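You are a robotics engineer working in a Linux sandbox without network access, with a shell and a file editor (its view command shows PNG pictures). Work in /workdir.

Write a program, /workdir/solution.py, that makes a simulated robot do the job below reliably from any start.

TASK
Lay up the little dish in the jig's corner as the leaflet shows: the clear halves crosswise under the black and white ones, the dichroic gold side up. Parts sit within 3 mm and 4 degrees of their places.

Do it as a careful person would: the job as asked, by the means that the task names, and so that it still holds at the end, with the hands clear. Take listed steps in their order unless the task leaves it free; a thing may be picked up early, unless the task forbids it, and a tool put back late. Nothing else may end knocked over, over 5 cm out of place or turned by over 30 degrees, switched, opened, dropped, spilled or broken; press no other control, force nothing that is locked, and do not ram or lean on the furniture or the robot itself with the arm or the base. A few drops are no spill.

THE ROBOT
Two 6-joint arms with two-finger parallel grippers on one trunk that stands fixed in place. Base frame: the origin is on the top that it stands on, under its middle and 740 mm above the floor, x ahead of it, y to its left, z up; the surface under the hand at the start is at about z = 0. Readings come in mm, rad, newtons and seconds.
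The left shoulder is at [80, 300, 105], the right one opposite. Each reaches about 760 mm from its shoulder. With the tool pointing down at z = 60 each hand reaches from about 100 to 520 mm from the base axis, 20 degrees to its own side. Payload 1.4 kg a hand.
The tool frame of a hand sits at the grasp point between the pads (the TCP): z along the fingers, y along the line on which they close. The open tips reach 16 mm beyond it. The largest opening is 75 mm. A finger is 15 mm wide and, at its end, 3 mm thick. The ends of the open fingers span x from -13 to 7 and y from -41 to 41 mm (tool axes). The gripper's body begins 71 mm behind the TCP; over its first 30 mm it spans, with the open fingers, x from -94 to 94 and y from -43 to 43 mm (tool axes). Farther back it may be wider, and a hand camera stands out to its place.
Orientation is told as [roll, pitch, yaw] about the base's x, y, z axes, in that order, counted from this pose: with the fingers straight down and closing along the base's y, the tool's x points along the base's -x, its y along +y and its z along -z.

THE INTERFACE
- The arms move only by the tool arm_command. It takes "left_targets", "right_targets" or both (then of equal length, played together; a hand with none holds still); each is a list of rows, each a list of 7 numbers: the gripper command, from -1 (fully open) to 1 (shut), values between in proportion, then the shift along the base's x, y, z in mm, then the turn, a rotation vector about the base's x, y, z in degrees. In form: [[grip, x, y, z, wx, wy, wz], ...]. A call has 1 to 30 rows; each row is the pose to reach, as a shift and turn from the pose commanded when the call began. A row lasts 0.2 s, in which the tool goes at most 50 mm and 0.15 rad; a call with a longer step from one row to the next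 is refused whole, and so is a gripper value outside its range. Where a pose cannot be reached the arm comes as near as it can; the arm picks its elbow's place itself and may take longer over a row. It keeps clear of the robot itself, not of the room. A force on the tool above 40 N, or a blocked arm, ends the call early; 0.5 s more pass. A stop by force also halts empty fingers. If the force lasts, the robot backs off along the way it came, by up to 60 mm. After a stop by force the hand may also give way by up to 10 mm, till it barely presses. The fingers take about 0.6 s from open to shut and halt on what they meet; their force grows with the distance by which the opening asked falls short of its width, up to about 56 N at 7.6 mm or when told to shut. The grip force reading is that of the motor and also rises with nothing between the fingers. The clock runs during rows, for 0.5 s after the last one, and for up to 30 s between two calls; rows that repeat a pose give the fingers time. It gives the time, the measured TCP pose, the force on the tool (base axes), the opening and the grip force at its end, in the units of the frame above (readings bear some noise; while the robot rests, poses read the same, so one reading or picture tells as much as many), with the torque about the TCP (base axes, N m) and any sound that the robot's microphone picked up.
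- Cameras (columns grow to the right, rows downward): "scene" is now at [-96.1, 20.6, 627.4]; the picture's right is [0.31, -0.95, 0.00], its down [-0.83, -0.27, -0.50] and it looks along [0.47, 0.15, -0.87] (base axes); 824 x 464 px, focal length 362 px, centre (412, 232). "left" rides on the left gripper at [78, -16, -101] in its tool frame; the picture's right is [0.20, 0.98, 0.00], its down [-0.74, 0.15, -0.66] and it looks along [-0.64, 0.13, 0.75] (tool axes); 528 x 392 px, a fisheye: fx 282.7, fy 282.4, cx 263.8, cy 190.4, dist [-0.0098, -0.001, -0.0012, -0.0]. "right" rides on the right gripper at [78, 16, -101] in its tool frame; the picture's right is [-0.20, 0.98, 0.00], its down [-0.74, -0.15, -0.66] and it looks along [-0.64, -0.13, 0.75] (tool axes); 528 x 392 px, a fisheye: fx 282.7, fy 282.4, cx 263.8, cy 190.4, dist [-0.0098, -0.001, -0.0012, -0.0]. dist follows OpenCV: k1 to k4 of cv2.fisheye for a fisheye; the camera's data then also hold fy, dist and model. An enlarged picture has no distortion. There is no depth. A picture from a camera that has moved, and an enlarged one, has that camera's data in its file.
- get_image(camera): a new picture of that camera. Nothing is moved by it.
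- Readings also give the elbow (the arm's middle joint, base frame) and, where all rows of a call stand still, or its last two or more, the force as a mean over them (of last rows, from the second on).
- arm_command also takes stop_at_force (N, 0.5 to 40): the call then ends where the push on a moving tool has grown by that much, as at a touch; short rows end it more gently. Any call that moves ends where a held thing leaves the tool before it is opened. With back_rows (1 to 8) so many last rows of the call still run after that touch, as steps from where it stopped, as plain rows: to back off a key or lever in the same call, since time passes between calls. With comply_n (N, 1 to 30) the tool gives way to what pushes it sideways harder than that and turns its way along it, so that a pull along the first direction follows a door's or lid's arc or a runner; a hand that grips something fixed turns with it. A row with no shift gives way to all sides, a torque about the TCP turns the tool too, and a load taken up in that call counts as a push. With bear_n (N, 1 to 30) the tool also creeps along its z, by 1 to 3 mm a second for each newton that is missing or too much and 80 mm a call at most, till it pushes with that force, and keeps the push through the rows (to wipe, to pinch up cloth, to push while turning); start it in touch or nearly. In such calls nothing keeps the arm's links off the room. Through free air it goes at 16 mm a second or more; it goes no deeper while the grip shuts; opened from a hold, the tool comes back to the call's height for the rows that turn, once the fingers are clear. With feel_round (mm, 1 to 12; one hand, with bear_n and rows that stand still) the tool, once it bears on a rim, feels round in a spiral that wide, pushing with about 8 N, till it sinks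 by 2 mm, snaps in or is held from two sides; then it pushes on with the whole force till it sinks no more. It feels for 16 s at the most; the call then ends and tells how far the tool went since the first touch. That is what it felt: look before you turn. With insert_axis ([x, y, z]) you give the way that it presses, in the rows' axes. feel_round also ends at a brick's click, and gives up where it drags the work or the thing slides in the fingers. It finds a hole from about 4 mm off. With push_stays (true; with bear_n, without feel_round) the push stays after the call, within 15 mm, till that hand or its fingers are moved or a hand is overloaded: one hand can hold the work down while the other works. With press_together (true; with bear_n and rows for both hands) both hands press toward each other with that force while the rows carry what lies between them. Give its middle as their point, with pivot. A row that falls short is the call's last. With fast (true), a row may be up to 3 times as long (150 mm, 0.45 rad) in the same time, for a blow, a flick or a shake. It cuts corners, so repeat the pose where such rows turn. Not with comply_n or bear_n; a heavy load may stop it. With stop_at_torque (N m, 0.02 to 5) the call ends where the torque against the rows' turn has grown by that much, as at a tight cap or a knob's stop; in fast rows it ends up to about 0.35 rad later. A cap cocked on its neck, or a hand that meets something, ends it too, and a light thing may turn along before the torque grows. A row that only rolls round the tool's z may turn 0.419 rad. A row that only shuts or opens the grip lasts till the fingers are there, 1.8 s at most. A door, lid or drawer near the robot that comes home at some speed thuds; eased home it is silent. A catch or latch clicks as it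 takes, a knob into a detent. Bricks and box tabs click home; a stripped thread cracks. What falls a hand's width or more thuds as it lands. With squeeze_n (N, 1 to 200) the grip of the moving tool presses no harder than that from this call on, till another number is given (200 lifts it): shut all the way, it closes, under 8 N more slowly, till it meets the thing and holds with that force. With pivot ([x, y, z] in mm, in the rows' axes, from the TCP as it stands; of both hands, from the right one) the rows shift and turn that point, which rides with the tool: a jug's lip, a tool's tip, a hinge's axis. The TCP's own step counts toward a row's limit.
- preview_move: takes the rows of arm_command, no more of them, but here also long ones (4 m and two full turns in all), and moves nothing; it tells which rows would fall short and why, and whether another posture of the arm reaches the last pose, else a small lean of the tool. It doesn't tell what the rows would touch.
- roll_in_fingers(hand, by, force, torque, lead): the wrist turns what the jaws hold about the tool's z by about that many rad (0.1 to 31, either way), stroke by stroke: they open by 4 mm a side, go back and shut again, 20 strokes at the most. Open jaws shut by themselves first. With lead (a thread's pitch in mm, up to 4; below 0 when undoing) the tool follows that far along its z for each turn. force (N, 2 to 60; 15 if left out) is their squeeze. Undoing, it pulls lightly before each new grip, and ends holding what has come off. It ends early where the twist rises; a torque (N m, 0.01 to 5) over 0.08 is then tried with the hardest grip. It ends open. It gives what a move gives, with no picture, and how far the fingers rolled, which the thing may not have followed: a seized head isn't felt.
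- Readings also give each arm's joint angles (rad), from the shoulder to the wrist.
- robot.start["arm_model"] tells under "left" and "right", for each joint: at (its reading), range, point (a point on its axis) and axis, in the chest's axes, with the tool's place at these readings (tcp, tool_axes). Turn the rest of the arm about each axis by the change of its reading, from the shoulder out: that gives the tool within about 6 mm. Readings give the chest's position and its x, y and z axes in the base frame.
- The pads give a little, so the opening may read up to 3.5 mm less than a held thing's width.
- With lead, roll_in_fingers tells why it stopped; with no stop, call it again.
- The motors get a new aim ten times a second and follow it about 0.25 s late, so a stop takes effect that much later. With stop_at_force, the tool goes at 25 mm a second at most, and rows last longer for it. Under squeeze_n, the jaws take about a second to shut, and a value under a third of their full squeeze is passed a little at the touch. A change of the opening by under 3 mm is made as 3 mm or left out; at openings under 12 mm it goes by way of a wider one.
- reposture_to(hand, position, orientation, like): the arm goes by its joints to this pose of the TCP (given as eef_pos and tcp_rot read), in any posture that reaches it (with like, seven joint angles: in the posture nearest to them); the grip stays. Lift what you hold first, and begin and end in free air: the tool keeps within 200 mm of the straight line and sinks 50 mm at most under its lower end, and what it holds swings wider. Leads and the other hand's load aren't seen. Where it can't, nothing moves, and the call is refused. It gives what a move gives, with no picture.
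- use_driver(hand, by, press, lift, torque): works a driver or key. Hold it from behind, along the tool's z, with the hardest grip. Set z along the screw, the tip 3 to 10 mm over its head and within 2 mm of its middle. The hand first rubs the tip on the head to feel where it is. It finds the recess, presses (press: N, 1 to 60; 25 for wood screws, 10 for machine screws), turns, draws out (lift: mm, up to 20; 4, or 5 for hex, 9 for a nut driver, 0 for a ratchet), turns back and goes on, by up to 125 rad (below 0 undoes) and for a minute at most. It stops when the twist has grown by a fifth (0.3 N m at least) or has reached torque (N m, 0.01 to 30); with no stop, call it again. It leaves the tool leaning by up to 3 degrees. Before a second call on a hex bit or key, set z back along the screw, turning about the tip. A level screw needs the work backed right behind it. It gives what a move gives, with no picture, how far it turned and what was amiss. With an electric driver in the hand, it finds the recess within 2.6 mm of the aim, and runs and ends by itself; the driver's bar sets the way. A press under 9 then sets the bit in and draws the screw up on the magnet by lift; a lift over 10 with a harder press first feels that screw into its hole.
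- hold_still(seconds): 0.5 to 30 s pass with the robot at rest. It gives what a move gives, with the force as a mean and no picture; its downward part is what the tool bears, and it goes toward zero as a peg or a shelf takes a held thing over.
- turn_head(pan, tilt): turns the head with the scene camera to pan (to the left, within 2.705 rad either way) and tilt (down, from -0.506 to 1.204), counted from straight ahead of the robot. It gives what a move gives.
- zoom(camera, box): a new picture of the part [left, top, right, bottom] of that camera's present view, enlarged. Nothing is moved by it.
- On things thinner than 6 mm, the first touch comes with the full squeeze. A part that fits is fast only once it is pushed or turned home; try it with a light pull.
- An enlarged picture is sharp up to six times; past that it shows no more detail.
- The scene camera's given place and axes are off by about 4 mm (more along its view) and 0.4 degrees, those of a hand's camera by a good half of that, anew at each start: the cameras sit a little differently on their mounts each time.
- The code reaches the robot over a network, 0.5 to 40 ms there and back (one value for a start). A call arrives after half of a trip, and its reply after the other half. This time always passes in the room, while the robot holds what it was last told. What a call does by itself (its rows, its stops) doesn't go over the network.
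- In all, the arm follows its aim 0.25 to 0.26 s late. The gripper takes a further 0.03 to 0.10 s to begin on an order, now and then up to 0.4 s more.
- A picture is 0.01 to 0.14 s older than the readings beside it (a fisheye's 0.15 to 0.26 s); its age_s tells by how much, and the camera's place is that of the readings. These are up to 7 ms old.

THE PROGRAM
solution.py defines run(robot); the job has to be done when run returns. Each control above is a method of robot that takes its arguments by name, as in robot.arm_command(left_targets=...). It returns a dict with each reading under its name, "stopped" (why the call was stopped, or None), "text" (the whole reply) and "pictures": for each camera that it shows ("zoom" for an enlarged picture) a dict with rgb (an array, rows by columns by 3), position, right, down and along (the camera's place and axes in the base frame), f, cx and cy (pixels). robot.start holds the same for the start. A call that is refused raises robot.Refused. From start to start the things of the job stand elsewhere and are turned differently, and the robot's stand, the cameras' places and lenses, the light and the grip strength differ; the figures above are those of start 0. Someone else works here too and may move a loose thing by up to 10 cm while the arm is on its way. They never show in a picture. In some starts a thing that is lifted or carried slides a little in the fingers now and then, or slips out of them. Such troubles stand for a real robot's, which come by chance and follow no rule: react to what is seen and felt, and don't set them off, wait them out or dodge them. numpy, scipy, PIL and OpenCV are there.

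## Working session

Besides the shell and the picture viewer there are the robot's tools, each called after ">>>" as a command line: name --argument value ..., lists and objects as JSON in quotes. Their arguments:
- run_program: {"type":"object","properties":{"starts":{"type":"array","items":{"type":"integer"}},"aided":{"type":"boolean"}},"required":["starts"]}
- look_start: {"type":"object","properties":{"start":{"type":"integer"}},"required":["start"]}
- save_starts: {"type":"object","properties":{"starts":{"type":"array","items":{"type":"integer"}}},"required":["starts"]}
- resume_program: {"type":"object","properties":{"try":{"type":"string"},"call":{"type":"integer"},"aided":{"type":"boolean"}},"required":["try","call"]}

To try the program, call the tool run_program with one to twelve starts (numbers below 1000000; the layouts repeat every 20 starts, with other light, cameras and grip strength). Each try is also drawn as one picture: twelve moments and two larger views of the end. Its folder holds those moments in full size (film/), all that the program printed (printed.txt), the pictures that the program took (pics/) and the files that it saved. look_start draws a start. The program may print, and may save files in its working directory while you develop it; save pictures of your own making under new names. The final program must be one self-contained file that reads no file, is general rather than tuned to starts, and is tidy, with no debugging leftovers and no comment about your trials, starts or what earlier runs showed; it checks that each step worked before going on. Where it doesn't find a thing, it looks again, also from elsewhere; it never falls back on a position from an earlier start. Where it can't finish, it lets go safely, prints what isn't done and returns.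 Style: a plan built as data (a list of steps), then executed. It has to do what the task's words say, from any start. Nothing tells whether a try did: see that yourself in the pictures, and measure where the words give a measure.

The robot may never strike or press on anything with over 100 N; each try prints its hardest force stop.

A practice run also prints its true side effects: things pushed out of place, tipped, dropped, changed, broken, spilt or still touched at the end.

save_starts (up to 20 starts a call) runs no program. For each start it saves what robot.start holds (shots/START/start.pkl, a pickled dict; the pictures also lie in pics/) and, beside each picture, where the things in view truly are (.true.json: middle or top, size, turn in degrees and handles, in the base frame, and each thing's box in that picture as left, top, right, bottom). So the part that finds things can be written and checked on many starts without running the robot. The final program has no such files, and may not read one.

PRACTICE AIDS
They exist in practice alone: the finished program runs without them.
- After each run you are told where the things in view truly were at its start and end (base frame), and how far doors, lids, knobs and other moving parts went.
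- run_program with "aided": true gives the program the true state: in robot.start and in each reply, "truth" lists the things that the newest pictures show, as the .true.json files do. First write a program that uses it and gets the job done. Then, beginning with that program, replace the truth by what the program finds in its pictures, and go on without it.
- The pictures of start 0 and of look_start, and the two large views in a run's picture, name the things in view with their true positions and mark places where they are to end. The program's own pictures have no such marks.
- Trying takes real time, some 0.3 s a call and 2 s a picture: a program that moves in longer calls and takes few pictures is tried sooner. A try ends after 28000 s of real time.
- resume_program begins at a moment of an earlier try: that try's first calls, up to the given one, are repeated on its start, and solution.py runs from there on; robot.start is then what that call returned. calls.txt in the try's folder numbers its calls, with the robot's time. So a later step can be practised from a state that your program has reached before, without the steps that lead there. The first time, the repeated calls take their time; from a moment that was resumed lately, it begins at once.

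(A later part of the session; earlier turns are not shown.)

```bash
cd /workdir && wc -l src/* && cat src/00_head.py src/10_geometry.py src/30_kinematics.py src/40_arm.py
```

```text
   15 src/00_head.py
  222 src/10_geometry.py
  122 src/20_fixtures.py
   95 src/25_survey.py
   65 src/30_kinematics.py
  207 src/40_arm.py
  270 src/50_pieces.py
  212 src/55_bench.py
  333 src/60_work.py
  171 src/70_job.py
 1712 total
"""Lays up the little glass dish in the jig's corner.

The head camera finds the jig and the two rests. The arms' readings are only rough, so near the work each
hand matches the jig's or a rest's edges in its own camera and steers its fingertips by that.
"""
from contextlib import suppress
from copy import copy
from dataclasses import dataclass
from itertools import combinations, product

import cv2
import numpy as np
from scipy.spatial.transform import Rotation


# ---------------------------------------------------------------- geometry (mm; 4 x 4 poses)

def pose(rotation=np.eye(3), position=(0, 0, 0)):
    T = np.eye(4)
    T[:3, :3], T[:3, 3] = rotation, position
    return T


def turn(vector):
    """Rotation matrix of a rotation vector (rad)."""
    return cv2.Rodrigues(np.asarray(vector, float))[0]


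def turn_vector(rotation):
    return Rotation.from_matrix(rotation).as_rotvec()


def flat(x, y, yaw=0.0, z=0.0):
    """A level pose; yaw in degrees."""
    return pose(turn([0, 0, np.radians(yaw)]), (x, y, z))


def yaw_of(T):
    return np.degrees(np.arctan2(T[1, 0], T[0, 0]))


def wrap(angle, period=360.0):
    return (angle + period / 2) % period - period / 2


def inverse(T):
    return pose(T[:3, :3].T, -T[:3, :3].T @ T[:3, 3])


def carry(T, points):
    return np.asarray(points, float) @ T[:3, :3].T + T[:3, 3]


def nudge(v):
    """The pose of a small shift (v[:3], mm) and turn (v[3:], degrees)."""
    return pose(turn(np.radians(v[3:])), v[:3])


def gap(goal, T):
    """Shift (mm) and turn (degrees) from T to goal, in the axes that both are given in."""
    return np.r_[goal[:3, 3] - T[:3, 3], np.degrees(turn_vector(goal[:3, :3] @ T[:3, :3].T))]


def moved(T, step):
    """T shifted and turned about its own origin; the reverse of gap."""
    return pose(turn(np.radians(step[3:])) @ T[:3, :3], T[:3, 3] + step[:3])


def raised(T, height):
    return pose(T[:3, :3], T[:3, 3] + [0, 0, height])


def norm(v):
    return np.linalg.norm(v, axis=-1)


def box_corners(xs, ys, zs):
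    return np.array([(x, y, z) for x in xs for y in ys for z in zs], float)


def spread(*deviations):
    return np.diag(np.square(np.hstack(deviations), dtype=float))


def robust_fit(residuals, prior, scale, start=None, rounds=5):
    """Gauss-Newton with Cauchy weights; prior is the unknowns' covariance about zero.

    Returns the unknowns, the residuals and the unknowns' covariance."""
    x, pull = np.zeros(len(prior)) if start is None else start, np.linalg.inv(prior)
    for _ in range(rounds):
        r = residuals(x)
        J = np.column_stack([(residuals(x + 0.01 * e) - r) / 0.01 for e in np.eye(len(x))])
        w = 0.1 / (scale ** 2 + r ** 2)
        covariance = np.linalg.inv(J.T @ (J * w[:, None]) + pull)
        x = x - covariance @ (J.T @ (w * r) + pull @ x)
    return x, residuals(x), covariance


# ---------------------------------------------------------------- pictures

def blueness(rgb):
    return (rgb[..., 2] - (rgb[..., 0] + rgb[..., 1]) / 2) / (rgb.sum(-1) + 30)


def ramp(value, low, high):
    return np.clip((value - low) / (high - low), 0, 1)


def blur(image, sigma):
    return cv2.GaussianBlur(image, (0, 0), sigma)


class View:
    """A picture with its lens, its camera's pose and a mask of what isn't hidden."""

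    def __init__(self, picture):
        self.rgb = picture["rgb"].astype(np.float32)
        self.focal = np.array([picture["f"], picture.get("fy", picture["f"])])
        self.centre = np.array([picture["cx"], picture["cy"]])
        self.fisheye = picture["dist"] if picture.get("model") == "fisheye" else None
        u, _, vt = np.linalg.svd(np.column_stack([picture[k] for k in ("right", "down", "along")]))
        self.pose = pose(u @ vt, picture["position"])
        self.free = np.ones(self.rgb.shape[:2], bool)
        if self.fisheye is not None:
            v, u = np.indices(self.free.shape)
            self.free[np.hypot(u - self.centre[0], v - self.centre[1]) > 0.98 * self.focal[0]] = False

    def _stretch(self, angle):
        return 1 + sum(k * angle ** (2 * i + 2) for i, k in enumerate(self.fisheye))

    def pixels(self, points, camera=None):
        p = carry(inverse(self.pose if camera is None else camera), points)
        if self.fisheye is None:
            xy = p[..., :2] / np.maximum(p[..., 2:], 1e-3)
        else:
            r = np.hypot(p[..., 0], p[..., 1]) + 1e-9
            angle = np.minimum(np.arctan2(r, p[..., 2]), 1.5)
            xy = p[..., :2] * (angle * self._stretch(angle) / r)[..., None]
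        return xy * self.focal + self.centre

    def rays(self, pixels, camera=None):
        xy = (np.asarray(pixels, float) - self.centre) / self.focal
        r = norm(xy) + 1e-9
        angle = np.arctan(r) if self.fisheye is None else r
        if self.fisheye is not None:
            for _ in range(3):
                angle = r / self._stretch(np.minimum(angle, 1.5))
        d = np.concatenate([xy * (np.sin(angle) / r)[..., None], np.cos(angle)[..., None]], -1)
        return d @ (self.pose if camera is None else camera)[:3, :3].T

    def covered(self, bodies, margin, camera=None):
        """The mask of convex bodies, each given by its corners, with a margin in pixels."""
        mask = np.zeros(self.free.shape, np.uint8)
        for corners in bodies:
            i, j = np.triu_indices(len(corners), 1)
            points = np.vstack([corners[i] + t * (corners[j] - corners[i]) for t in (0, 0.25, 0.5, 0.75, 1)])
            hull = cv2.convexHull(np.clip(self.pixels(points, camera), -5000, 5000).round().astype(np.int32))
            cv2.fillConvexPoly(mask, hull, 1)
            cv2.polylines(mask, [hull], True, 1, 2 * margin + 1)
        return mask > 0

    def without(self, mask):
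        view = copy(self)
        view.free = self.free & ~mask
        return view

    def shows(self, pixels, border=3):
        h, w = self.free.shape
        inside = (pixels >= border).all(-1) & (pixels < [w - 1 - border, h - 1 - border]).all(-1)
        u, v = np.clip(pixels[..., 0], 0, w - 1), np.clip(pixels[..., 1], 0, h - 1)
        return inside & self.free[v.round().astype(int), u.round().astype(int)]

    def scale(self, point):
        """Pixels to the millimetre at a point."""
        return self.focal[0] / norm(point - self.pose[:3, 3])

    def on_level(self, rays, z):
        """Where rays from the camera reach the height z."""
        return self.pose[:3, 3] + rays * (z - self.pose[2, 3]) / np.minimum(rays[..., 2:], -1e-3)

    def top_view(self, image, frame, half, grain):
        """The x-y plane of frame, to half (x, y) about its origin: the image and its mask, [row y, column x]."""
        x, y = np.meshgrid(*(np.arange(-int(h / grain), int(h / grain) + 1) * grain for h in half))
        px, per_cell = self.pixels(carry(frame, np.stack([x, y, 0 * x], -1))), grain * self.scale(frame[:3, 3])
        return sample(blur(image, 0.4 * per_cell) if per_cell > 1.3 else image, px), self.shows(px, 1)


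def sample(image, pixels):
    q = np.clip(pixels, -10, 10000).astype(np.float32)
    return cv2.remap(image, q[..., 0], q[..., 1], cv2.INTER_LINEAR, borderMode=cv2.BORDER_REPLICATE)


def profiles(image, pixels, normals, offsets, span=1.5):
    """The image's values along each normal, averaged over span pixels to either side."""
    lines, across = pixels[:, None] + offsets[:, None] * normals[:, None], normals[:, None, ::-1] * [1, -1]
    return np.mean([sample(image, lines + side * across) for side in np.linspace(-span, span, int(span / 0.75) + 1)], 0)


def strongest(strength, offsets, reach):
    """Each row's peak, nearer ones preferred: its offset, its index and its height (zero if it is no peak)."""
    k = np.clip((strength * np.exp(-0.5 * (offsets / reach) ** 2)).argmax(1), 1, len(offsets) - 2)
    a, b, c = (strength[np.arange(len(k)), k + d] for d in (-1, 0, 1))
    between = np.clip(0.5 * (a - c) / np.minimum(a - 2 * b + c, -1e-6), -1, 1)
    return offsets[k] + between * (offsets[1] - offsets[0]), k, b * (b >= a) * (b >= c)


def find_edges(image, pixels, normals, reach, least, lines=False):
    """Near each pixel, the steepest rise along its normal (or the darkest line), and whether it is over least."""
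    offsets = np.arange(-reach - 1.5, reach + 1.51, 0.5)
    v = profiles(image, pixels, normals, offsets)
    offset, k, height = strongest((v[:, 6:] + v[:, :-6]) / 2 - v[:, 3:-3] if lines else v[:, 5:-1] - v[:, 1:-5], offsets[3:-3], reach)
    ok = height > least
    if lines:
        ok &= np.abs(v[np.arange(len(k)), k + 6] - v[np.arange(len(k)), k]) < 1.5 * height
    return pixels + offset[:, None] * normals, ok


def edge_normals(view, edge, camera=None):
    """Pixels of an edge's points (rows of place and direction), with unit normals to their right."""
    px = view.pixels(edge[:, :3], camera)
    t = view.pixels(edge[:, :3] + 0.5 * edge[:, 3:], camera) - px
    return px, (t / (norm(t)[:, None] + 1e-9))[:, ::-1] * [-1, 1]


def outline(view, corners, camera=None, spacing=2.5):
    """Points on the outline of a convex body's picture, with their outward normals in the picture."""
    px = view.pixels(corners, camera)
    ring = cv2.convexHull(px.astype(np.float32), returnPoints=False).ravel()
    edge = []
    for a, b in zip(corners[ring], corners[np.roll(ring, -1)]):
        n = max(1, int(norm(b - a) / spacing))
        edge += [(*(a + (b - a) * (k + 0.5) / n), *((b - a) / norm(b - a))) for k in range(n)]
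    edge = np.array(edge)
    at, normals = edge_normals(view, edge, camera)
    return edge[:, :3], normals * np.sign(((at - px.mean(0)) * normals).sum(1))[:, None]


# ---------------------------------------------------------------- an arm's joints

TIP = pose(position=(1, 0, 16))  # the middle between the fingertips, in the tool frame
TOOL_DOWN = np.diag([-1.0, 1.0, -1.0])
JOINTS = [0, 1, 3, 4, 5, 6]  # the readings that belong to real joints


def tip_reading(reply, side):
    rotation = Rotation.from_euler("xyz", reply[side + "_tcp_rot"]).as_matrix() @ TOOL_DOWN
    return pose(rotation, reply[side + "_eef_pos"]) @ TIP


class Linkage:
    """Forward and inverse kinematics of the fingertips, from the arm's model."""

    def __init__(self, start, side):
        model = start["arm_model"][side]
        chest = pose(np.array(start["chest axes"]).T, start["chest position"])
        self.home, self.limits = np.array(model["at"])[JOINTS], np.array(model["range"])[JOINTS]
        self.points = carry(chest, np.array(model["point"])[JOINTS])
        axes = np.array(model["axis"])[JOINTS] @ chest[:3, :3].T
        self.axes = axes / norm(axes)[:, None]
        self.tip = tip_reading(start, side)
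        self.base = self.points[0] * [1, 1, 0]
        self.span = norm(self.points[2] - self.points[1]) + norm(self.points[3] - self.points[2])

    def forward(self, q):
        """The tips' pose, the Jacobian (mm and degrees a radian) and the joints' places."""
        T, axes, points = np.eye(4), [], []
        for axis, point, angle in zip(self.axes, self.points, q - self.home):
            axes.append(T[:3, :3] @ axis)
            points.append(carry(T, point))
            R = turn(axis * angle)
            T = T @ pose(R, point - R @ point)
        T, axes, points = T @ self.tip, np.array(axes), np.array(points)
        return T, np.hstack([np.cross(axes, T[:3, 3] - points), np.degrees(axes)]).T, points

    def solve(self, goal, seed=None):
        """Joint angles for a pose of the tips (limits aside), or None."""
        if seed is None:
            seed = self.home.copy()
            out = goal[:3, 3] - self.base
            bearing = np.arctan2(out[1], out[0])
            roll = np.radians(wrap(yaw_of(goal) + 180 - np.degrees(bearing)))
            seed[[0, 5]] = bearing * np.sign(self.axes[0, 2]), roll * np.sign(self.axes[5, 2])
        q, weights = np.array(seed, float), np.array([1, 1, 1, 4, 4, 4])
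        for _ in range(25):
            T, J, _ = self.forward(q)
            miss, J = gap(goal, T) * weights, J * weights[:, None]
            if norm(miss) < 0.02:
                return q
            step = np.linalg.solve(J.T @ J + 20 * np.eye(6), J.T @ miss)
            q = q + step * min(1, 0.4 / np.abs(step).max())
        return None

    def room(self, goal):
        """How far (rad) the posture for a pose stays from the joints' limits and from a straight arm."""
        q = self.solve(goal)
        if q is None:
            return -1.0
        points = self.forward(q)[2]
        bend = 2 * np.arccos(min(1.0, norm(points[3] - points[1]) / self.span))
        return min((q - self.limits[:, 0]).min(), (self.limits[:, 1] - q).min(), (bend - 0.3) / 2)


# ---------------------------------------------------------------- an arm, steered by its own camera

FRICTION = np.radians([0.05, 0.14, 0.08, 0.06, 0.07, 0.06])  # how far each joint's aim is made to lead it
FINGER = [(0, (-5.3, 5.6), 2.8), (-18, (-21.2, 6.4), 5.4), (-71, (-71, 8), 24)]  # sections: z, x span, thickness
FINGER_EDGE = [(5.6, 0), (0, 0)] + [(-5.3 + 0.88 * z, z) for z in range(0, -25, -4)]  # x and z along its end and back
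PAD_OVERHANG = 1.6  # the fingers touch this much before their seen ends do
PALM = box_corners((-95, 11), (-65, 65), (-82, -126))
LOST = spread([15] * 3, [4] * 3)  # the doubt about a pose that only the readings tell
LINK_END = box_corners(*[(-40, 40)] * 3)
TRAVEL_HEIGHT = 48.0
TOUCH, LIGHT_TOUCH = 5.5, 2.5  # the strain that tells of a touch, and the strain at which the hand rests lightly
PARK_BEARINGS = (20, -30, 55)  # outward from straight ahead; the first is the usual one


class Trouble(Exception):
    """A step didn't work."""


def finger(opening, side, sections):
    return np.vstack([box_corners(xs, (side * opening / 2, side * (opening / 2 + thickness)), (z - PAD_OVERHANG,))
                      for z, xs, thickness in sections])


def hand_parts(opening):
    return [PALM] + [finger(opening, side, part) for side in (-1, 1) for part in (FINGER[:2], FINGER[1:])]


def pointing_down(x, y, z, yaw):
    """Fingertips at a place; at yaw 0 they close along y and the camera is on the robot's side."""
    return flat(x, y, yaw, z) @ pose(TOOL_DOWN)


class Arm:
    """Poses are those of the fingertips in the base frame: the readings, corrected by the last picture."""

    def __init__(self, robot, side):
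        self.robot, self.side, self.linkage = robot, side, Linkage(robot.start, side)
        self.reply, self.joints, self.grip = robot.start, self.linkage.home, -1.0
        self.lead, self.bias, self.doubt = np.zeros(6), np.zeros(6), LOST
        self.mount = inverse(self.linkage.tip) @ View(robot.start["pictures"][side]).pose
        self.mount_match, self.landmark, self.parked, self.load = 0.6, None, None, None
        self.strain = 0.0  # how much of the downward way asked for the hand hasn't gone

    @property
    def pose(self):
        return self.linkage.forward(self.joints + self.bias)[0]

    @property
    def opening(self):
        return self.reply[self.side + "_opening"]

    def _command(self, rows, **options):
        rows = [[float(v) for v in (self.grip, *row)] for row in rows]
        try:
            self.reply = self.robot.arm_command(**{self.side + "_targets": rows}, **options)
        except self.robot.Refused as refusal:
            raise Trouble(f"a move was refused: {refusal}")
        joints = self.linkage.solve(tip_reading(self.reply, self.side), np.array(self.reply[self.side + "_joint angles"])[JOINTS])
        note("move", side=self.side, last=np.array(rows[-1]), n=len(rows), stopped=self.reply["stopped"], reply=self.reply)  #DEV
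        self.joints = self.joints if joints is None else joints

    def follow(self, path):
        """Plays poses as rows, each joint's aim leading by its friction."""
        def aim(q, lead):
            return self.linkage.forward(q - self.bias + lead)[0] @ inverse(TIP)

        start, q, lead, rows = self.pose, self.joints + self.bias, self.lead, []
        origin = aim(q, lead)
        for goal in path:
            following = self.linkage.solve(goal, q)
            if following is None:
                raise Trouble("out of reach")
            lead = np.where(np.abs(following - q) > 7e-4, FRICTION * np.sign(following - q), lead)
            q = following
            rows.append(gap(aim(q, lead), origin))
        self._command(rows + rows[-1:])
        self.lead, way = lead, gap(self.pose, start)
        way = norm(way[:3]) + 2 * norm(way[3:])
        self.doubt = self.doubt + spread([0.8 + 0.025 * way] * 3, [0.15 + 0.005 * way] * 3)
        self.strain += self.pose[2, 3] - path[-1][2, 3]
        if self.load and not self.holds(self.load.width):
            raise Trouble(f"the {self.load.piece.kind.name} slipped out of the fingers")
        if self.reply["stopped"]:
            raise Trouble(f"a move was stopped: {self.reply['stopped']}")

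    def holds(self, width):
        return abs(self.opening - (width - 0.8)) < 2.5

    def _line(self, goal, stride):
        """Poses on a straight line to goal that keeps off the arm's base, the wrist turning as its joints can."""
        start, q = self.pose, self.joints + self.bias
        end = self.linkage.solve(goal)
        if end is None:
            raise Trouble("out of reach")
        n = int(np.ceil(max(norm(goal[:3, 3] - start[:3, 3]) / stride, np.abs(end - q).sum() / 0.16,
                            norm(gap(goal, start)[3:]) / 6, 0.5)))
        path = []
        for t in np.arange(1, n + 1) / n:
            T = self.linkage.forward(q + t * (end - q))[0]
            out = start[:3, 3] + t * (goal[:3, 3] - start[:3, 3]) - self.linkage.base
            out[:2] *= max(1, min(190, norm((T[:3, 3] - self.linkage.base)[:2])) / norm(out[:2]))
            path.append(pose(T[:3, :3], self.linkage.base + out))
        return path

    def go(self, goal, within=1.0, tries=3, stride=20.0):
        """Moves straight to goal, then corrects by the readings."""
        self.parked = None
        for k in range(tries):
            miss = gap(goal, self.pose)
            if k and norm(miss[:3]) < within and norm(miss[3:]) < 0.7 * within:
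                break
            path = self._line(goal, stride)
            while len(path) > 28:
                self.follow(path[:24])
                path = self._line(goal, stride)
            self.follow(path)

    def rise(self, height):
        if self.pose[2, 3] < height - 4:
            self.go(raised(self.pose, height - self.pose[2, 3]), tries=1, stride=12)

    def touch_down(self):
        """Lowers the fingertips till they rest lightly on what is under them."""
        for _ in range(5):
            if self.strain < TOUCH:
                self.go(raised(self.pose, -3), tries=1)
        self.go(raised(self.pose, self.strain - LIGHT_TOUCH), tries=1)

    def travel(self, goal):
        """Goes to goal, or to a safe height over it, by way of that height."""
        height = max(TRAVEL_HEIGHT, min(self.pose[2, 3], goal[2, 3]))
        self.rise(height)
        self.go(raised(goal, max(0, height - goal[2, 3])), 3, 2)
        self.strain = 0.0

    def parking(self, bearing):
        return flat(*self.linkage.base[:2], bearing * np.sign(self.linkage.base[1])) @ pointing_down(205, 0, 125, 0)

    def park(self, bearing=PARK_BEARINGS[0]):
        """Draws back, clear of the work."""
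        if self.parked != bearing:
            self.rise(80)
            self.go(self.parking(bearing), tries=1, stride=30)
            self.parked = bearing
            if self.mount_match <= 0.6:
                self.picture()

    def bodies(self, tips):
        """Convex bodies that hold the arm, with its fingertips at a pose."""
        joints = self.linkage.forward(self.linkage.solve(tips))[2]
        links = [np.vstack([a + LINK_END, b + LINK_END]) for a, b in zip(joints, joints[1:])]
        camera = np.vstack([carry(self.mount, 0.6 * LINK_END), PALM])
        return links + [carry(tips, part) for part in (camera, *hand_parts(self.opening))]

    def set_grip(self, opening, **options):
        self.grip = float(np.clip(1 - opening / 37.5, -1, 1))
        self._command(np.zeros((3, 6)), **options)

    def picture(self):
        """The hand camera's view, with the hand masked."""
        view = View(self.robot.get_image(camera=self.side)["pictures"][self.side])
        if self.mount_match < 0.8 and self.opening > 70:
            self._find_mount(view)
        tips = self.pose
        view.pose = tips @ self.mount
        return view.without(view.covered([carry(tips, part) for part in hand_parts(self.opening)], 4))

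    def _find_mount(self, view):
        """Measures where the camera really sits, from the outline of the open fingers."""
        image, shift = blur(view.rgb[..., 2], 0.6), np.zeros(3)
        for reach in (16, 10, 5, 3, 2):
            sides = [outline(view, finger(self.opening, side, FINGER[:2]) + shift, self.mount, 1.2) for side in (-1, 1)]
            points, normals = (np.vstack(v) for v in zip(*sides))
            points, keep = points - shift, points[:, 2] - shift[2] > FINGER[1][0]
            found, ok = find_edges(image, view.pixels(points + shift, self.mount), normals, reach, 10)
            ok &= keep
            shift, misses, _ = robust_fit(lambda v: ((view.pixels(points + v, self.mount) - found) * normals).sum(1)[ok],
                                          spread(4, 4, 4), reach / 8, shift)
        share = (np.abs(misses) < 0.6).sum() / keep.sum()
        note("mount", side=self.side, shift=shift, share=share)  #DEV
        if share > self.mount_match:
            self.mount, self.mount_match = pose(position=-shift) @ self.mount, share

    def look(self, fixtures, cover):
        """Takes a picture and corrects the arm's pose by the first fixture that matches; cover holds bodies to ignore."""
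        view, tips = self.picture(), self.pose
        bare = view.without(view.covered([carry(tips @ self.load.held, slab(self.load.piece.kind.size, 4))], 5)) if self.load else view
        for fixture in fixtures:
            def match(prior, reaches):
                return fixture.match(bare, lambda v: inverse(fixture.pose) @ moved(tips, v) @ self.mount, prior, reaches, cover=cover)

            near = fixture is self.landmark and np.trace(self.doubt[:3, :3]) < 40
            step, doubt, count, share = match(self.doubt, (14, 8, 4, 3, 3)) if near else (None, None, 0, 0)
            if share < 0.7:
                wide = match(self.doubt + LOST * (near or fixture is not self.landmark), (40, 30, 20, 12, 6, 4, 3, 3))
                step, doubt, count, share = wide if wide[2] >= 1.08 * count else (step, doubt, count, share)
            q = self.linkage.solve(moved(tips, step), self.joints + self.bias)
            note("look", side=self.side, name=fixture.name, step=step, sd=np.sqrt(np.diag(doubt)), count=count, share=share, tips=moved(tips, step), mount=self.mount, fixture=fixture.pose, opening=self.opening, cover=cover + ([carry(moved(tips, step) @ self.load.held, slab(self.load.piece.kind.size, 4))] if self.load else []))  #DEV
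            if count > 50 and share > 0.3 and q is not None:
                self.bias, self.doubt, self.landmark = q - self.joints, doubt, fixture
                view.pose = self.pose @ self.mount
                return view
        if fixtures[0].distance(tips[:3, 3]) < 0:  # over the bare table the readings and the touch will do
            raise Trouble(f"the {self.side} hand can't make out where it is")
        note("blind", side=self.side, tips=tips[:3, 3])  #DEV
        self.landmark, self.doubt = None, LOST
        return view
```

```bash
cd /workdir && cat src/50_pieces.py
```

```text
# ---------------------------------------------------------------- the pieces and how they look

NEUTRAL = np.array([1.30, 1.116, 0.69], np.float32)  # grey, in units of the blue table's colour
GRAIN = 0.7  # mm between the samples across a piece's edge
SLOPES = np.array(sorted(product(np.sinh(np.linspace(-2.4, 2.4, 41)) / 7, repeat=2), key=lambda s: np.hypot(*s)))


def slab(size, grow=0.0):
    """The corners of a box that stands on its frame's x-y plane."""
    x, y = size[0] / 2 + grow, size[1] / 2 + grow
    return box_corners((-x, x), (-y, y), (0, size[2]))


def footprint(length, width, spacing=5.0):
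    """Points that cover a rectangle."""
    return box_corners(*(np.linspace(-v / 2, v / 2, int(v / spacing) + 2) for v in (length, width)), (0,))


def tilt_of(T):
    return np.degrees(np.arccos(min(1.0, abs(T[2, 2]))))


def level_of(T, points):
    """The heights of a pose's x-y plane at points."""
    return T[2, 3] - (points[..., :2] - T[:2, 3]) @ T[:2, 2] / T[2, 2]


def height_map(blocks, points, grow=0.0):
    """The height of the uppermost block at each point or within grow of it; the table is at zero."""
    heights, xy = np.zeros(points.shape[:-1]), points.reshape(-1, 3)[:, :2]
    (x, y), radius = xy.mean(0), norm(np.ptp(xy, axis=0)) + 2 * grow
    for where, size in blocks:
        if np.hypot(where[0, 3] - x, where[1, 3] - y) > radius + (size[0] + size[1]) / 2:
            continue
        top = level_of(where, points) + size[2]
        local = carry(inverse(where), np.concatenate([points[..., :2], top[..., None]], -1))
        heights = np.maximum(heights, top * (np.abs(local[..., :2]) < np.array(size[:2]) / 2 + grow).all(-1))
    return heights


@dataclass(frozen=True)
class Kind:
    """A sort of piece. Its frame has the origin in the middle of the underside and x along its length."""
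    name: str
    size: tuple
    stuff: str

    @property
    def is_half(self):
        return self.size[0] > 75

    @property
    def is_round(self):
        return self.stuff == "turquoise"

    @property
    def period(self):
        """After how many degrees of turn it looks the same."""
        return 30 if self.is_round else 90 if self.size[0] == self.size[1] else 180

    @property
    def shape(self):
        """The corners of the part whose outline shows best."""
        radius, thickness = self.size[0] / 2, self.size[2]
        if self.is_round:  # a dome on a low foot
            rings = [(0, 0.9)] + [(2 + (thickness - 2) * np.sin(a), np.cos(a)) for a in np.linspace(0, 1.35, 6)]
            return np.array([p[:3] for z, share in rings for p in around((0, 0, z), radius * share, 16)])
        heights = {"black": (0, 1), "clear": (0.5,)}.get(self.stuff, (1,))
        return box_corners((-radius, radius), (-self.size[1] / 2, self.size[1] / 2), np.multiply(heights, thickness))

    @property
    def sole(self):
        """Points of the underside, but for a rim as wide as a measured place may be off."""
        return footprint(*np.subtract(self.size[:2], 7 if self.is_half else 4), 4)

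    def ribs_under(self, T):
        """The ribs that bear it where it was laid out on a rest."""
        length, width, _ = self.size
        spots, size = (((-30, 30), (8, 30)) if self.is_half else ((-13, 13), (6, 16)) if length > 35
                       else ((0,), (0.65 * length, 0.65 * width)))
        return [(flat(*T[:2, 3], yaw_of(T), MAT_TOP) @ flat(x, 0), (*size, RIB_TOP - MAT_TOP)) for x in spots]

    def settled(self, blocks, x, y, yaw):
        """The pose in which it comes to rest on the blocks: the one that leaves its middle lowest."""
        whole = footprint(2, 2) if self.is_round else self.sole
        slopes, slope = SLOPES[:1] if self.is_round else SLOPES, np.zeros(2)
        for _ in range(2):
            points = whole / np.hypot(1, [*slope, 0])
            heights = (height_map(blocks, carry(flat(x, y, yaw), points)) - slopes @ points[:, :2].T).max(1).round(1)
            slope = slopes[heights.argmin()]
            if norm(slope) < 0.15:
                break
        return flat(x, y, yaw, heights.min()) @ pose(turn(np.arctan([slope[1], -slope[0], 0])))


def brightness(view):
    return np.log(blur(2 * view.rgb[..., 0] + view.rgb[..., 1], 0.6) + 15)


class Sight:
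    """What a view shows of one kind of piece: an image that rises inward across the piece's outline."""

    def __init__(self, view, kind, fixtures, others=(), blank=None):
        self.kind, self.view, self.blank = kind, view, blank if kind.stuff == "clear" else None
        table = blueness(blur(view.rgb, 2)) > 0.07
        light = np.median(view.rgb[table], 0) * NEUTRAL if table.sum() > 200 else view.rgb.mean()
        r, g, b = np.moveaxis(blur(view.rgb, 0.6) / light, 2, 0)
        grey, pale, gold, green = (r + g + b) / 3, np.minimum(r, b), (g - b) / (g + 0.15), (g - r) / (g + 0.15)
        # The image, its rise at the outline, half the samples that the rise takes, and where the stuff may be.
        self.image, self.rise, self.way, self.stuff = {
            "clear": (brightness(view), 0.03, 2, grey > 0),
            "black": (-np.log(grey + 0.05), 0.2, 3, grey < 0.56),
            "white": (np.log(pale + 0.05), 0.13, 3, (pale > 0.7) & (r < 1.12 * b)),
            "gold": (gold, 0.25, 2, gold > 0.38),
            "turquoise": (green, 0.2, 3, green > 0.26)}[kind.stuff]
        self.span = 8.0 if kind.stuff == "clear" else 4.0 if kind.is_half else 1.0  # mm along the edge to average
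        self.ground = table | view.covered([carry(f.pose, box_corners(*zip(f.low[0], f.high[0]))) for f in fixtures], 5)
        if kind.is_half:
            self.stuff |= view.covered([other.body() for other in others if not other.kind.is_half], 2)
        if kind.stuff == "clear":
            self._leave_out_clutter(fixtures, others)
        else:
            self.view = view.without(view.covered([other.body() for other in others if other.kind.stuff == kind.stuff], 1))

    def _leave_out_clutter(self, fixtures, others):
        """Clear glass is faint: takes away blank, a view of the empty jig, and masks all other edges."""
        view, blank = self.view, self.blank
        if blank:
            spots = view.on_level(view.rays(np.dstack(np.indices(view.free.shape)[::-1])), PAPER_TOP)
            self.image = self.image - sample(brightness(blank), blank.pixels(spots))
        scale = view.scale(min((f.centre for f in fixtures), key=lambda c: norm(c - view.pose[:3, 3])))
        kernel = np.ones((2 * int(scale) + 1,) * 2, np.uint8)
        steps = np.hypot(*np.gradient(blur(cv2.morphologyEx(self.image, cv2.MORPH_CLOSE, kernel), 0.4 * scale)))
        mask = cv2.dilate((steps * scale > 0.17).astype(np.uint8), kernel)
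        rim = np.array(round_rectangle(*self.kind.shape[[0, -1]], self.kind.size[2] / 2))
        known = [(f.pose, f.edges if blank else np.vstack([f.edges, f.marks]), 3.5) for f in fixtures]
        shadows = [(f.pose, f.edges[f.edges[:, 2] < 1], 8) for f in fixtures]
        for where, edges, width in known + shadows + [(other.pose, rim, 3.5) for other in others if other.kind == self.kind]:
            ends = np.stack([view.pixels(carry(where, edges[:, :3] + k * edges[:, 3:])) for k in (-1.5, 1.5)], 1)
            cv2.polylines(mask, list(np.clip(ends, -5000, 5000).round().astype(np.int32)), False, 1, int(width * scale))
        self.view = view.without((mask > 0) | ~self.ground | view.covered([other.body() for other in others if other.kind != self.kind], 4))

    def _strength(self, v, way):
        """How much of an edge there is at each sample of rows that run inward; from one up it is beyond doubt."""
        def at(k):
            return np.roll(v, -k, 1)

        if self.kind.stuff != "clear":
            return (at(way) - at(-way)) / self.rise * np.sqrt(self.way / way)
        # Glass shows as a thin dark line or a slight, sharp step; a shadow's slope is neither.
        line = (at(2) + at(-2)) / 2 - v
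        step = at(2) - at(-2) - np.maximum(at(5) - at(2), at(-2) - at(-5))
        return np.maximum(line, 0.7 * step) / self.rise

    def guesses(self, frame, radius, yaws):
        """Poses in the x-y plane of frame, within radius, whose sides have the most edges near them."""
        half = radius + np.hypot(*self.kind.size[:2]) / 2 + 6
        (image, seen), (stuff, _) = (self.view.top_view(v.astype(np.float32), frame, (half, half), GRAIN) for v in (self.image, self.stuff))
        layers, n = np.dstack([image, seen, stuff]).astype(np.float32), len(image)
        cells = [int(round(v / GRAIN)) for v in self.kind.size[:2]]
        slack, span, scores = 2 if cells[1] > 20 else 1, int(self.span / GRAIN) * 2 + 1, []
        for yaw in yaws:
            M = cv2.getRotationMatrix2D((n // 2, n // 2), yaw, 1)
            image, seen, stuff = cv2.split(cv2.warpAffine(layers, M, (n, n)))
            total = 0
            for quarter in range(4):  # each side in turn, as the left one
                depth, length = cells[::-1] if quarter % 2 else cells
                free = cv2.blur(np.ascontiguousarray(np.rot90(seen, quarter)), (3, span)) > 0.7
                strength = self._strength(cv2.blur(np.ascontiguousarray(np.rot90(image, quarter)), (1, span)), self.way)
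                votes = cv2.dilate(ramp(strength, 0.6, 1) * free, np.ones((1, 2 * slack + 1)))
                votes = cv2.blur(votes - 0.4 * free * (1 - votes), (1, length))
                total = total + np.rot90(np.roll(votes, depth // 2, 1), -quarter) * length / (2 * sum(cells))
            total = blur(total.astype(np.float32), slack) - 2 * ramp(cv2.blur((1 - stuff) * seen, tuple(cells)), 0.4, 0.9)
            scores.append(cv2.warpAffine(total, M, (n, n), flags=cv2.WARP_INVERSE_MAP | cv2.INTER_LINEAR))
        outside = np.hypot(*grid(half, GRAIN, 0)) > radius
        return [T for T, score in peaks(np.array(scores) - 9 * outside, yaws, frame, GRAIN, 8, 4) if score > 0.05]

    def _within(self, T):
        """Pixels on the top of a piece at T."""
        px = self.view.pixels(carry(raised(T, 0.8 * self.kind.size[2]), 0.65 * footprint(*self.kind.size[:2], 3)))
        return px[self.view.shows(px)]

    def _across(self, T, reach, way):
        """Points of the outline at T, their inward normals, and pixels, edge strengths and visibility along those."""
        points, outward = outline(self.view, carry(T, self.kind.shape), spacing=2.5 if self.kind.is_half else 1.0)
        px, scale, n = self.view.pixels(points), self.view.scale(T[:3, 3]), int(reach / GRAIN) + 1
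        offsets = np.arange(-n - 5, n + 6) * GRAIN * scale
        v = profiles(self.image, px, -outward, offsets, self.span * scale)
        within = self._within(T)
        if self.kind.stuff != "clear" and len(within):  # only a rise to the piece's own level is its edge
            level = np.median(sample(self.image, within[None]))
            level = np.clip(v[:, n + 5:].max(1, keepdims=True), level - 4 * self.rise, level)  # gloss makes it uneven
            v = np.clip(v, level - 2.5 * self.rise, level)
        seen = profiles(self.view.free.astype(np.float32), px, -outward, offsets, self.span * scale) > 0.7
        seen &= self.view.shows(px)[:, None] | (np.abs(px - self.view.centre) < self.view.centre - 4).all(1)[:, None]
        seen &= np.roll(seen, 1, 1) & np.roll(seen, -1, 1)
        seen[:, :5] = seen[:, -5:] = False
        return points, px, -outward, offsets[5:-5], (self._strength(v, way) * seen)[:, 5:-5], seen[:, 5:-5]

    def fit(self, T, prior, reaches=(6, 4, 2.5, 1.5)):
        """The pose near T whose outline lies on the picture's edges; prior is the doubt about T in its own axes."""
        x = np.zeros(6)
        for reach in reaches:
            points, px, inward, offsets, strength, _ = self._across(T @ nudge(x), reach, 1)
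            offset, _, height = strongest(np.minimum(strength, 1 + 0.2 * strength), offsets, offsets[-1])
            points, found, ok = carry(inverse(T @ nudge(x)), points), px + offset[:, None] * inward, height > 0.7
            x = robust_fit(lambda v: ((self.view.pixels(carry(T @ nudge(v), points)) - found) * inward).sum(1)[ok],
                           prior, offsets[-1] / 6, x, 3)[0]
        return T @ nudge(x)

    def votes(self, T):
        """The shares of the outline that speak for and against a piece at T; the rest is hidden."""
        _, px, inward, offsets, strength, seen = self._across(T, 6, self.way)
        middle = len(offsets) // 2
        votes, seen = ramp(strength[:, middle - 1:middle + 2].max(1), 0.6, 1), seen[:, middle]
        for mask, spots in ((self.stuff, self._within(T)), (self.ground, (px + 1.3 * offsets[0] * inward)[seen])):
            if len(spots) and sample(mask.astype(np.float32), spots[None]).mean() < 0.45:
                return 0.0, 1.0
        return (votes * seen).mean(), ((1 - votes) * seen).mean()

    def fit_resting(self, blocks, T):
        """Like fit, for a piece that lies on the blocks about where T is."""
        for _ in range(2):
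            resting = self.kind.settled(blocks, *T[:2, 3], yaw_of(T))
            resting[:2, 3] = self.view.on_level(T[:3, 3] - self.view.pose[:3, 3], resting[2, 3])[:2]
            lean = 0.2 + min(tilt_of(resting) / 5, 3)
            T = self.fit(resting, spread(5, 5, lean / 2, lean, lean, 0.01 if self.kind.is_round else 6))
            if norm(gap(T, resting)[:2]) < 1.5 or tilt_of(resting) < 1:
                break
        return T

    def find(self, blocks, near, radius, turns):
        """Poses within radius and turns (degrees) of near in which the piece may lie, the likeliest first."""
        kind, starts, middle = self.kind, [], self.kind.shape[:, 2].mean()
        turns = 0 if kind.is_round else min(turns, kind.period / 2)
        for guess in self.guesses(flat(*near[:2, 3], yaw_of(near), near[2, 3] + middle), radius, np.arange(-turns, turns + 1, 3.0)):
            ray, heights = guess[:3, 3] - self.view.pose[:3, 3], range(27, -1, -3)
            options = [kind.settled(blocks, *self.view.on_level(ray, z + middle)[:2], yaw_of(guess)) for z in heights]
            options = [raised(T, z - T[2, 3]) for T, z in zip(options, heights) if abs(T[2, 3] - z) <= 2]
            if kind.is_half:  # a leaning one has another outline than the guess
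                options.append(self.fit(raised(guess, -middle), spread(10, 10, 6, 20, 20, 8), (14, 10, 7, 5, 3)))
            for T in options:
                if all(norm(gap(T, other)) > 3.5 for other in starts):
                    starts.append(T)
        found = [self.fit_resting(blocks, T) for T in starts]
        return sorted(found, key=lambda T: np.dot(self.votes(T), (-1, 0.5)) - 0.002 * T[2, 3] + 0.005 * tilt_of(T))


@dataclass(eq=False)
class Piece:
    kind: Kind
    pose: np.ndarray = None

    def body(self, grow=0.0):
        return carry(self.pose, slab(self.kind.size, grow))

    @property
    def block(self):
        return self.pose, self.kind.size

    def lies_on(self, other):
        points = carry(self.pose, self.kind.sole)
        under = height_map([other.block], points)
        return (under > 0).any() and np.median((points[:, 2] - under)[under > 0]) > -1.6


CLEAR, BLACK, WHITE = (Kind(stuff + " half", (100, 50, 3), stuff) for stuff in ("clear", "black", "white"))
BROAD, SLIM = Kind("broad bar", (42, 12, 3), "gold"), Kind("slim bar", (42, 6, 3), "gold")
OBLONG, SQUARE = Kind("oblong", (27, 21, 3), "gold"), Kind("square", (14, 14, 3), "gold")
PEBBLE = Kind("pebble", (16, 16, 9), "turquoise")
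```

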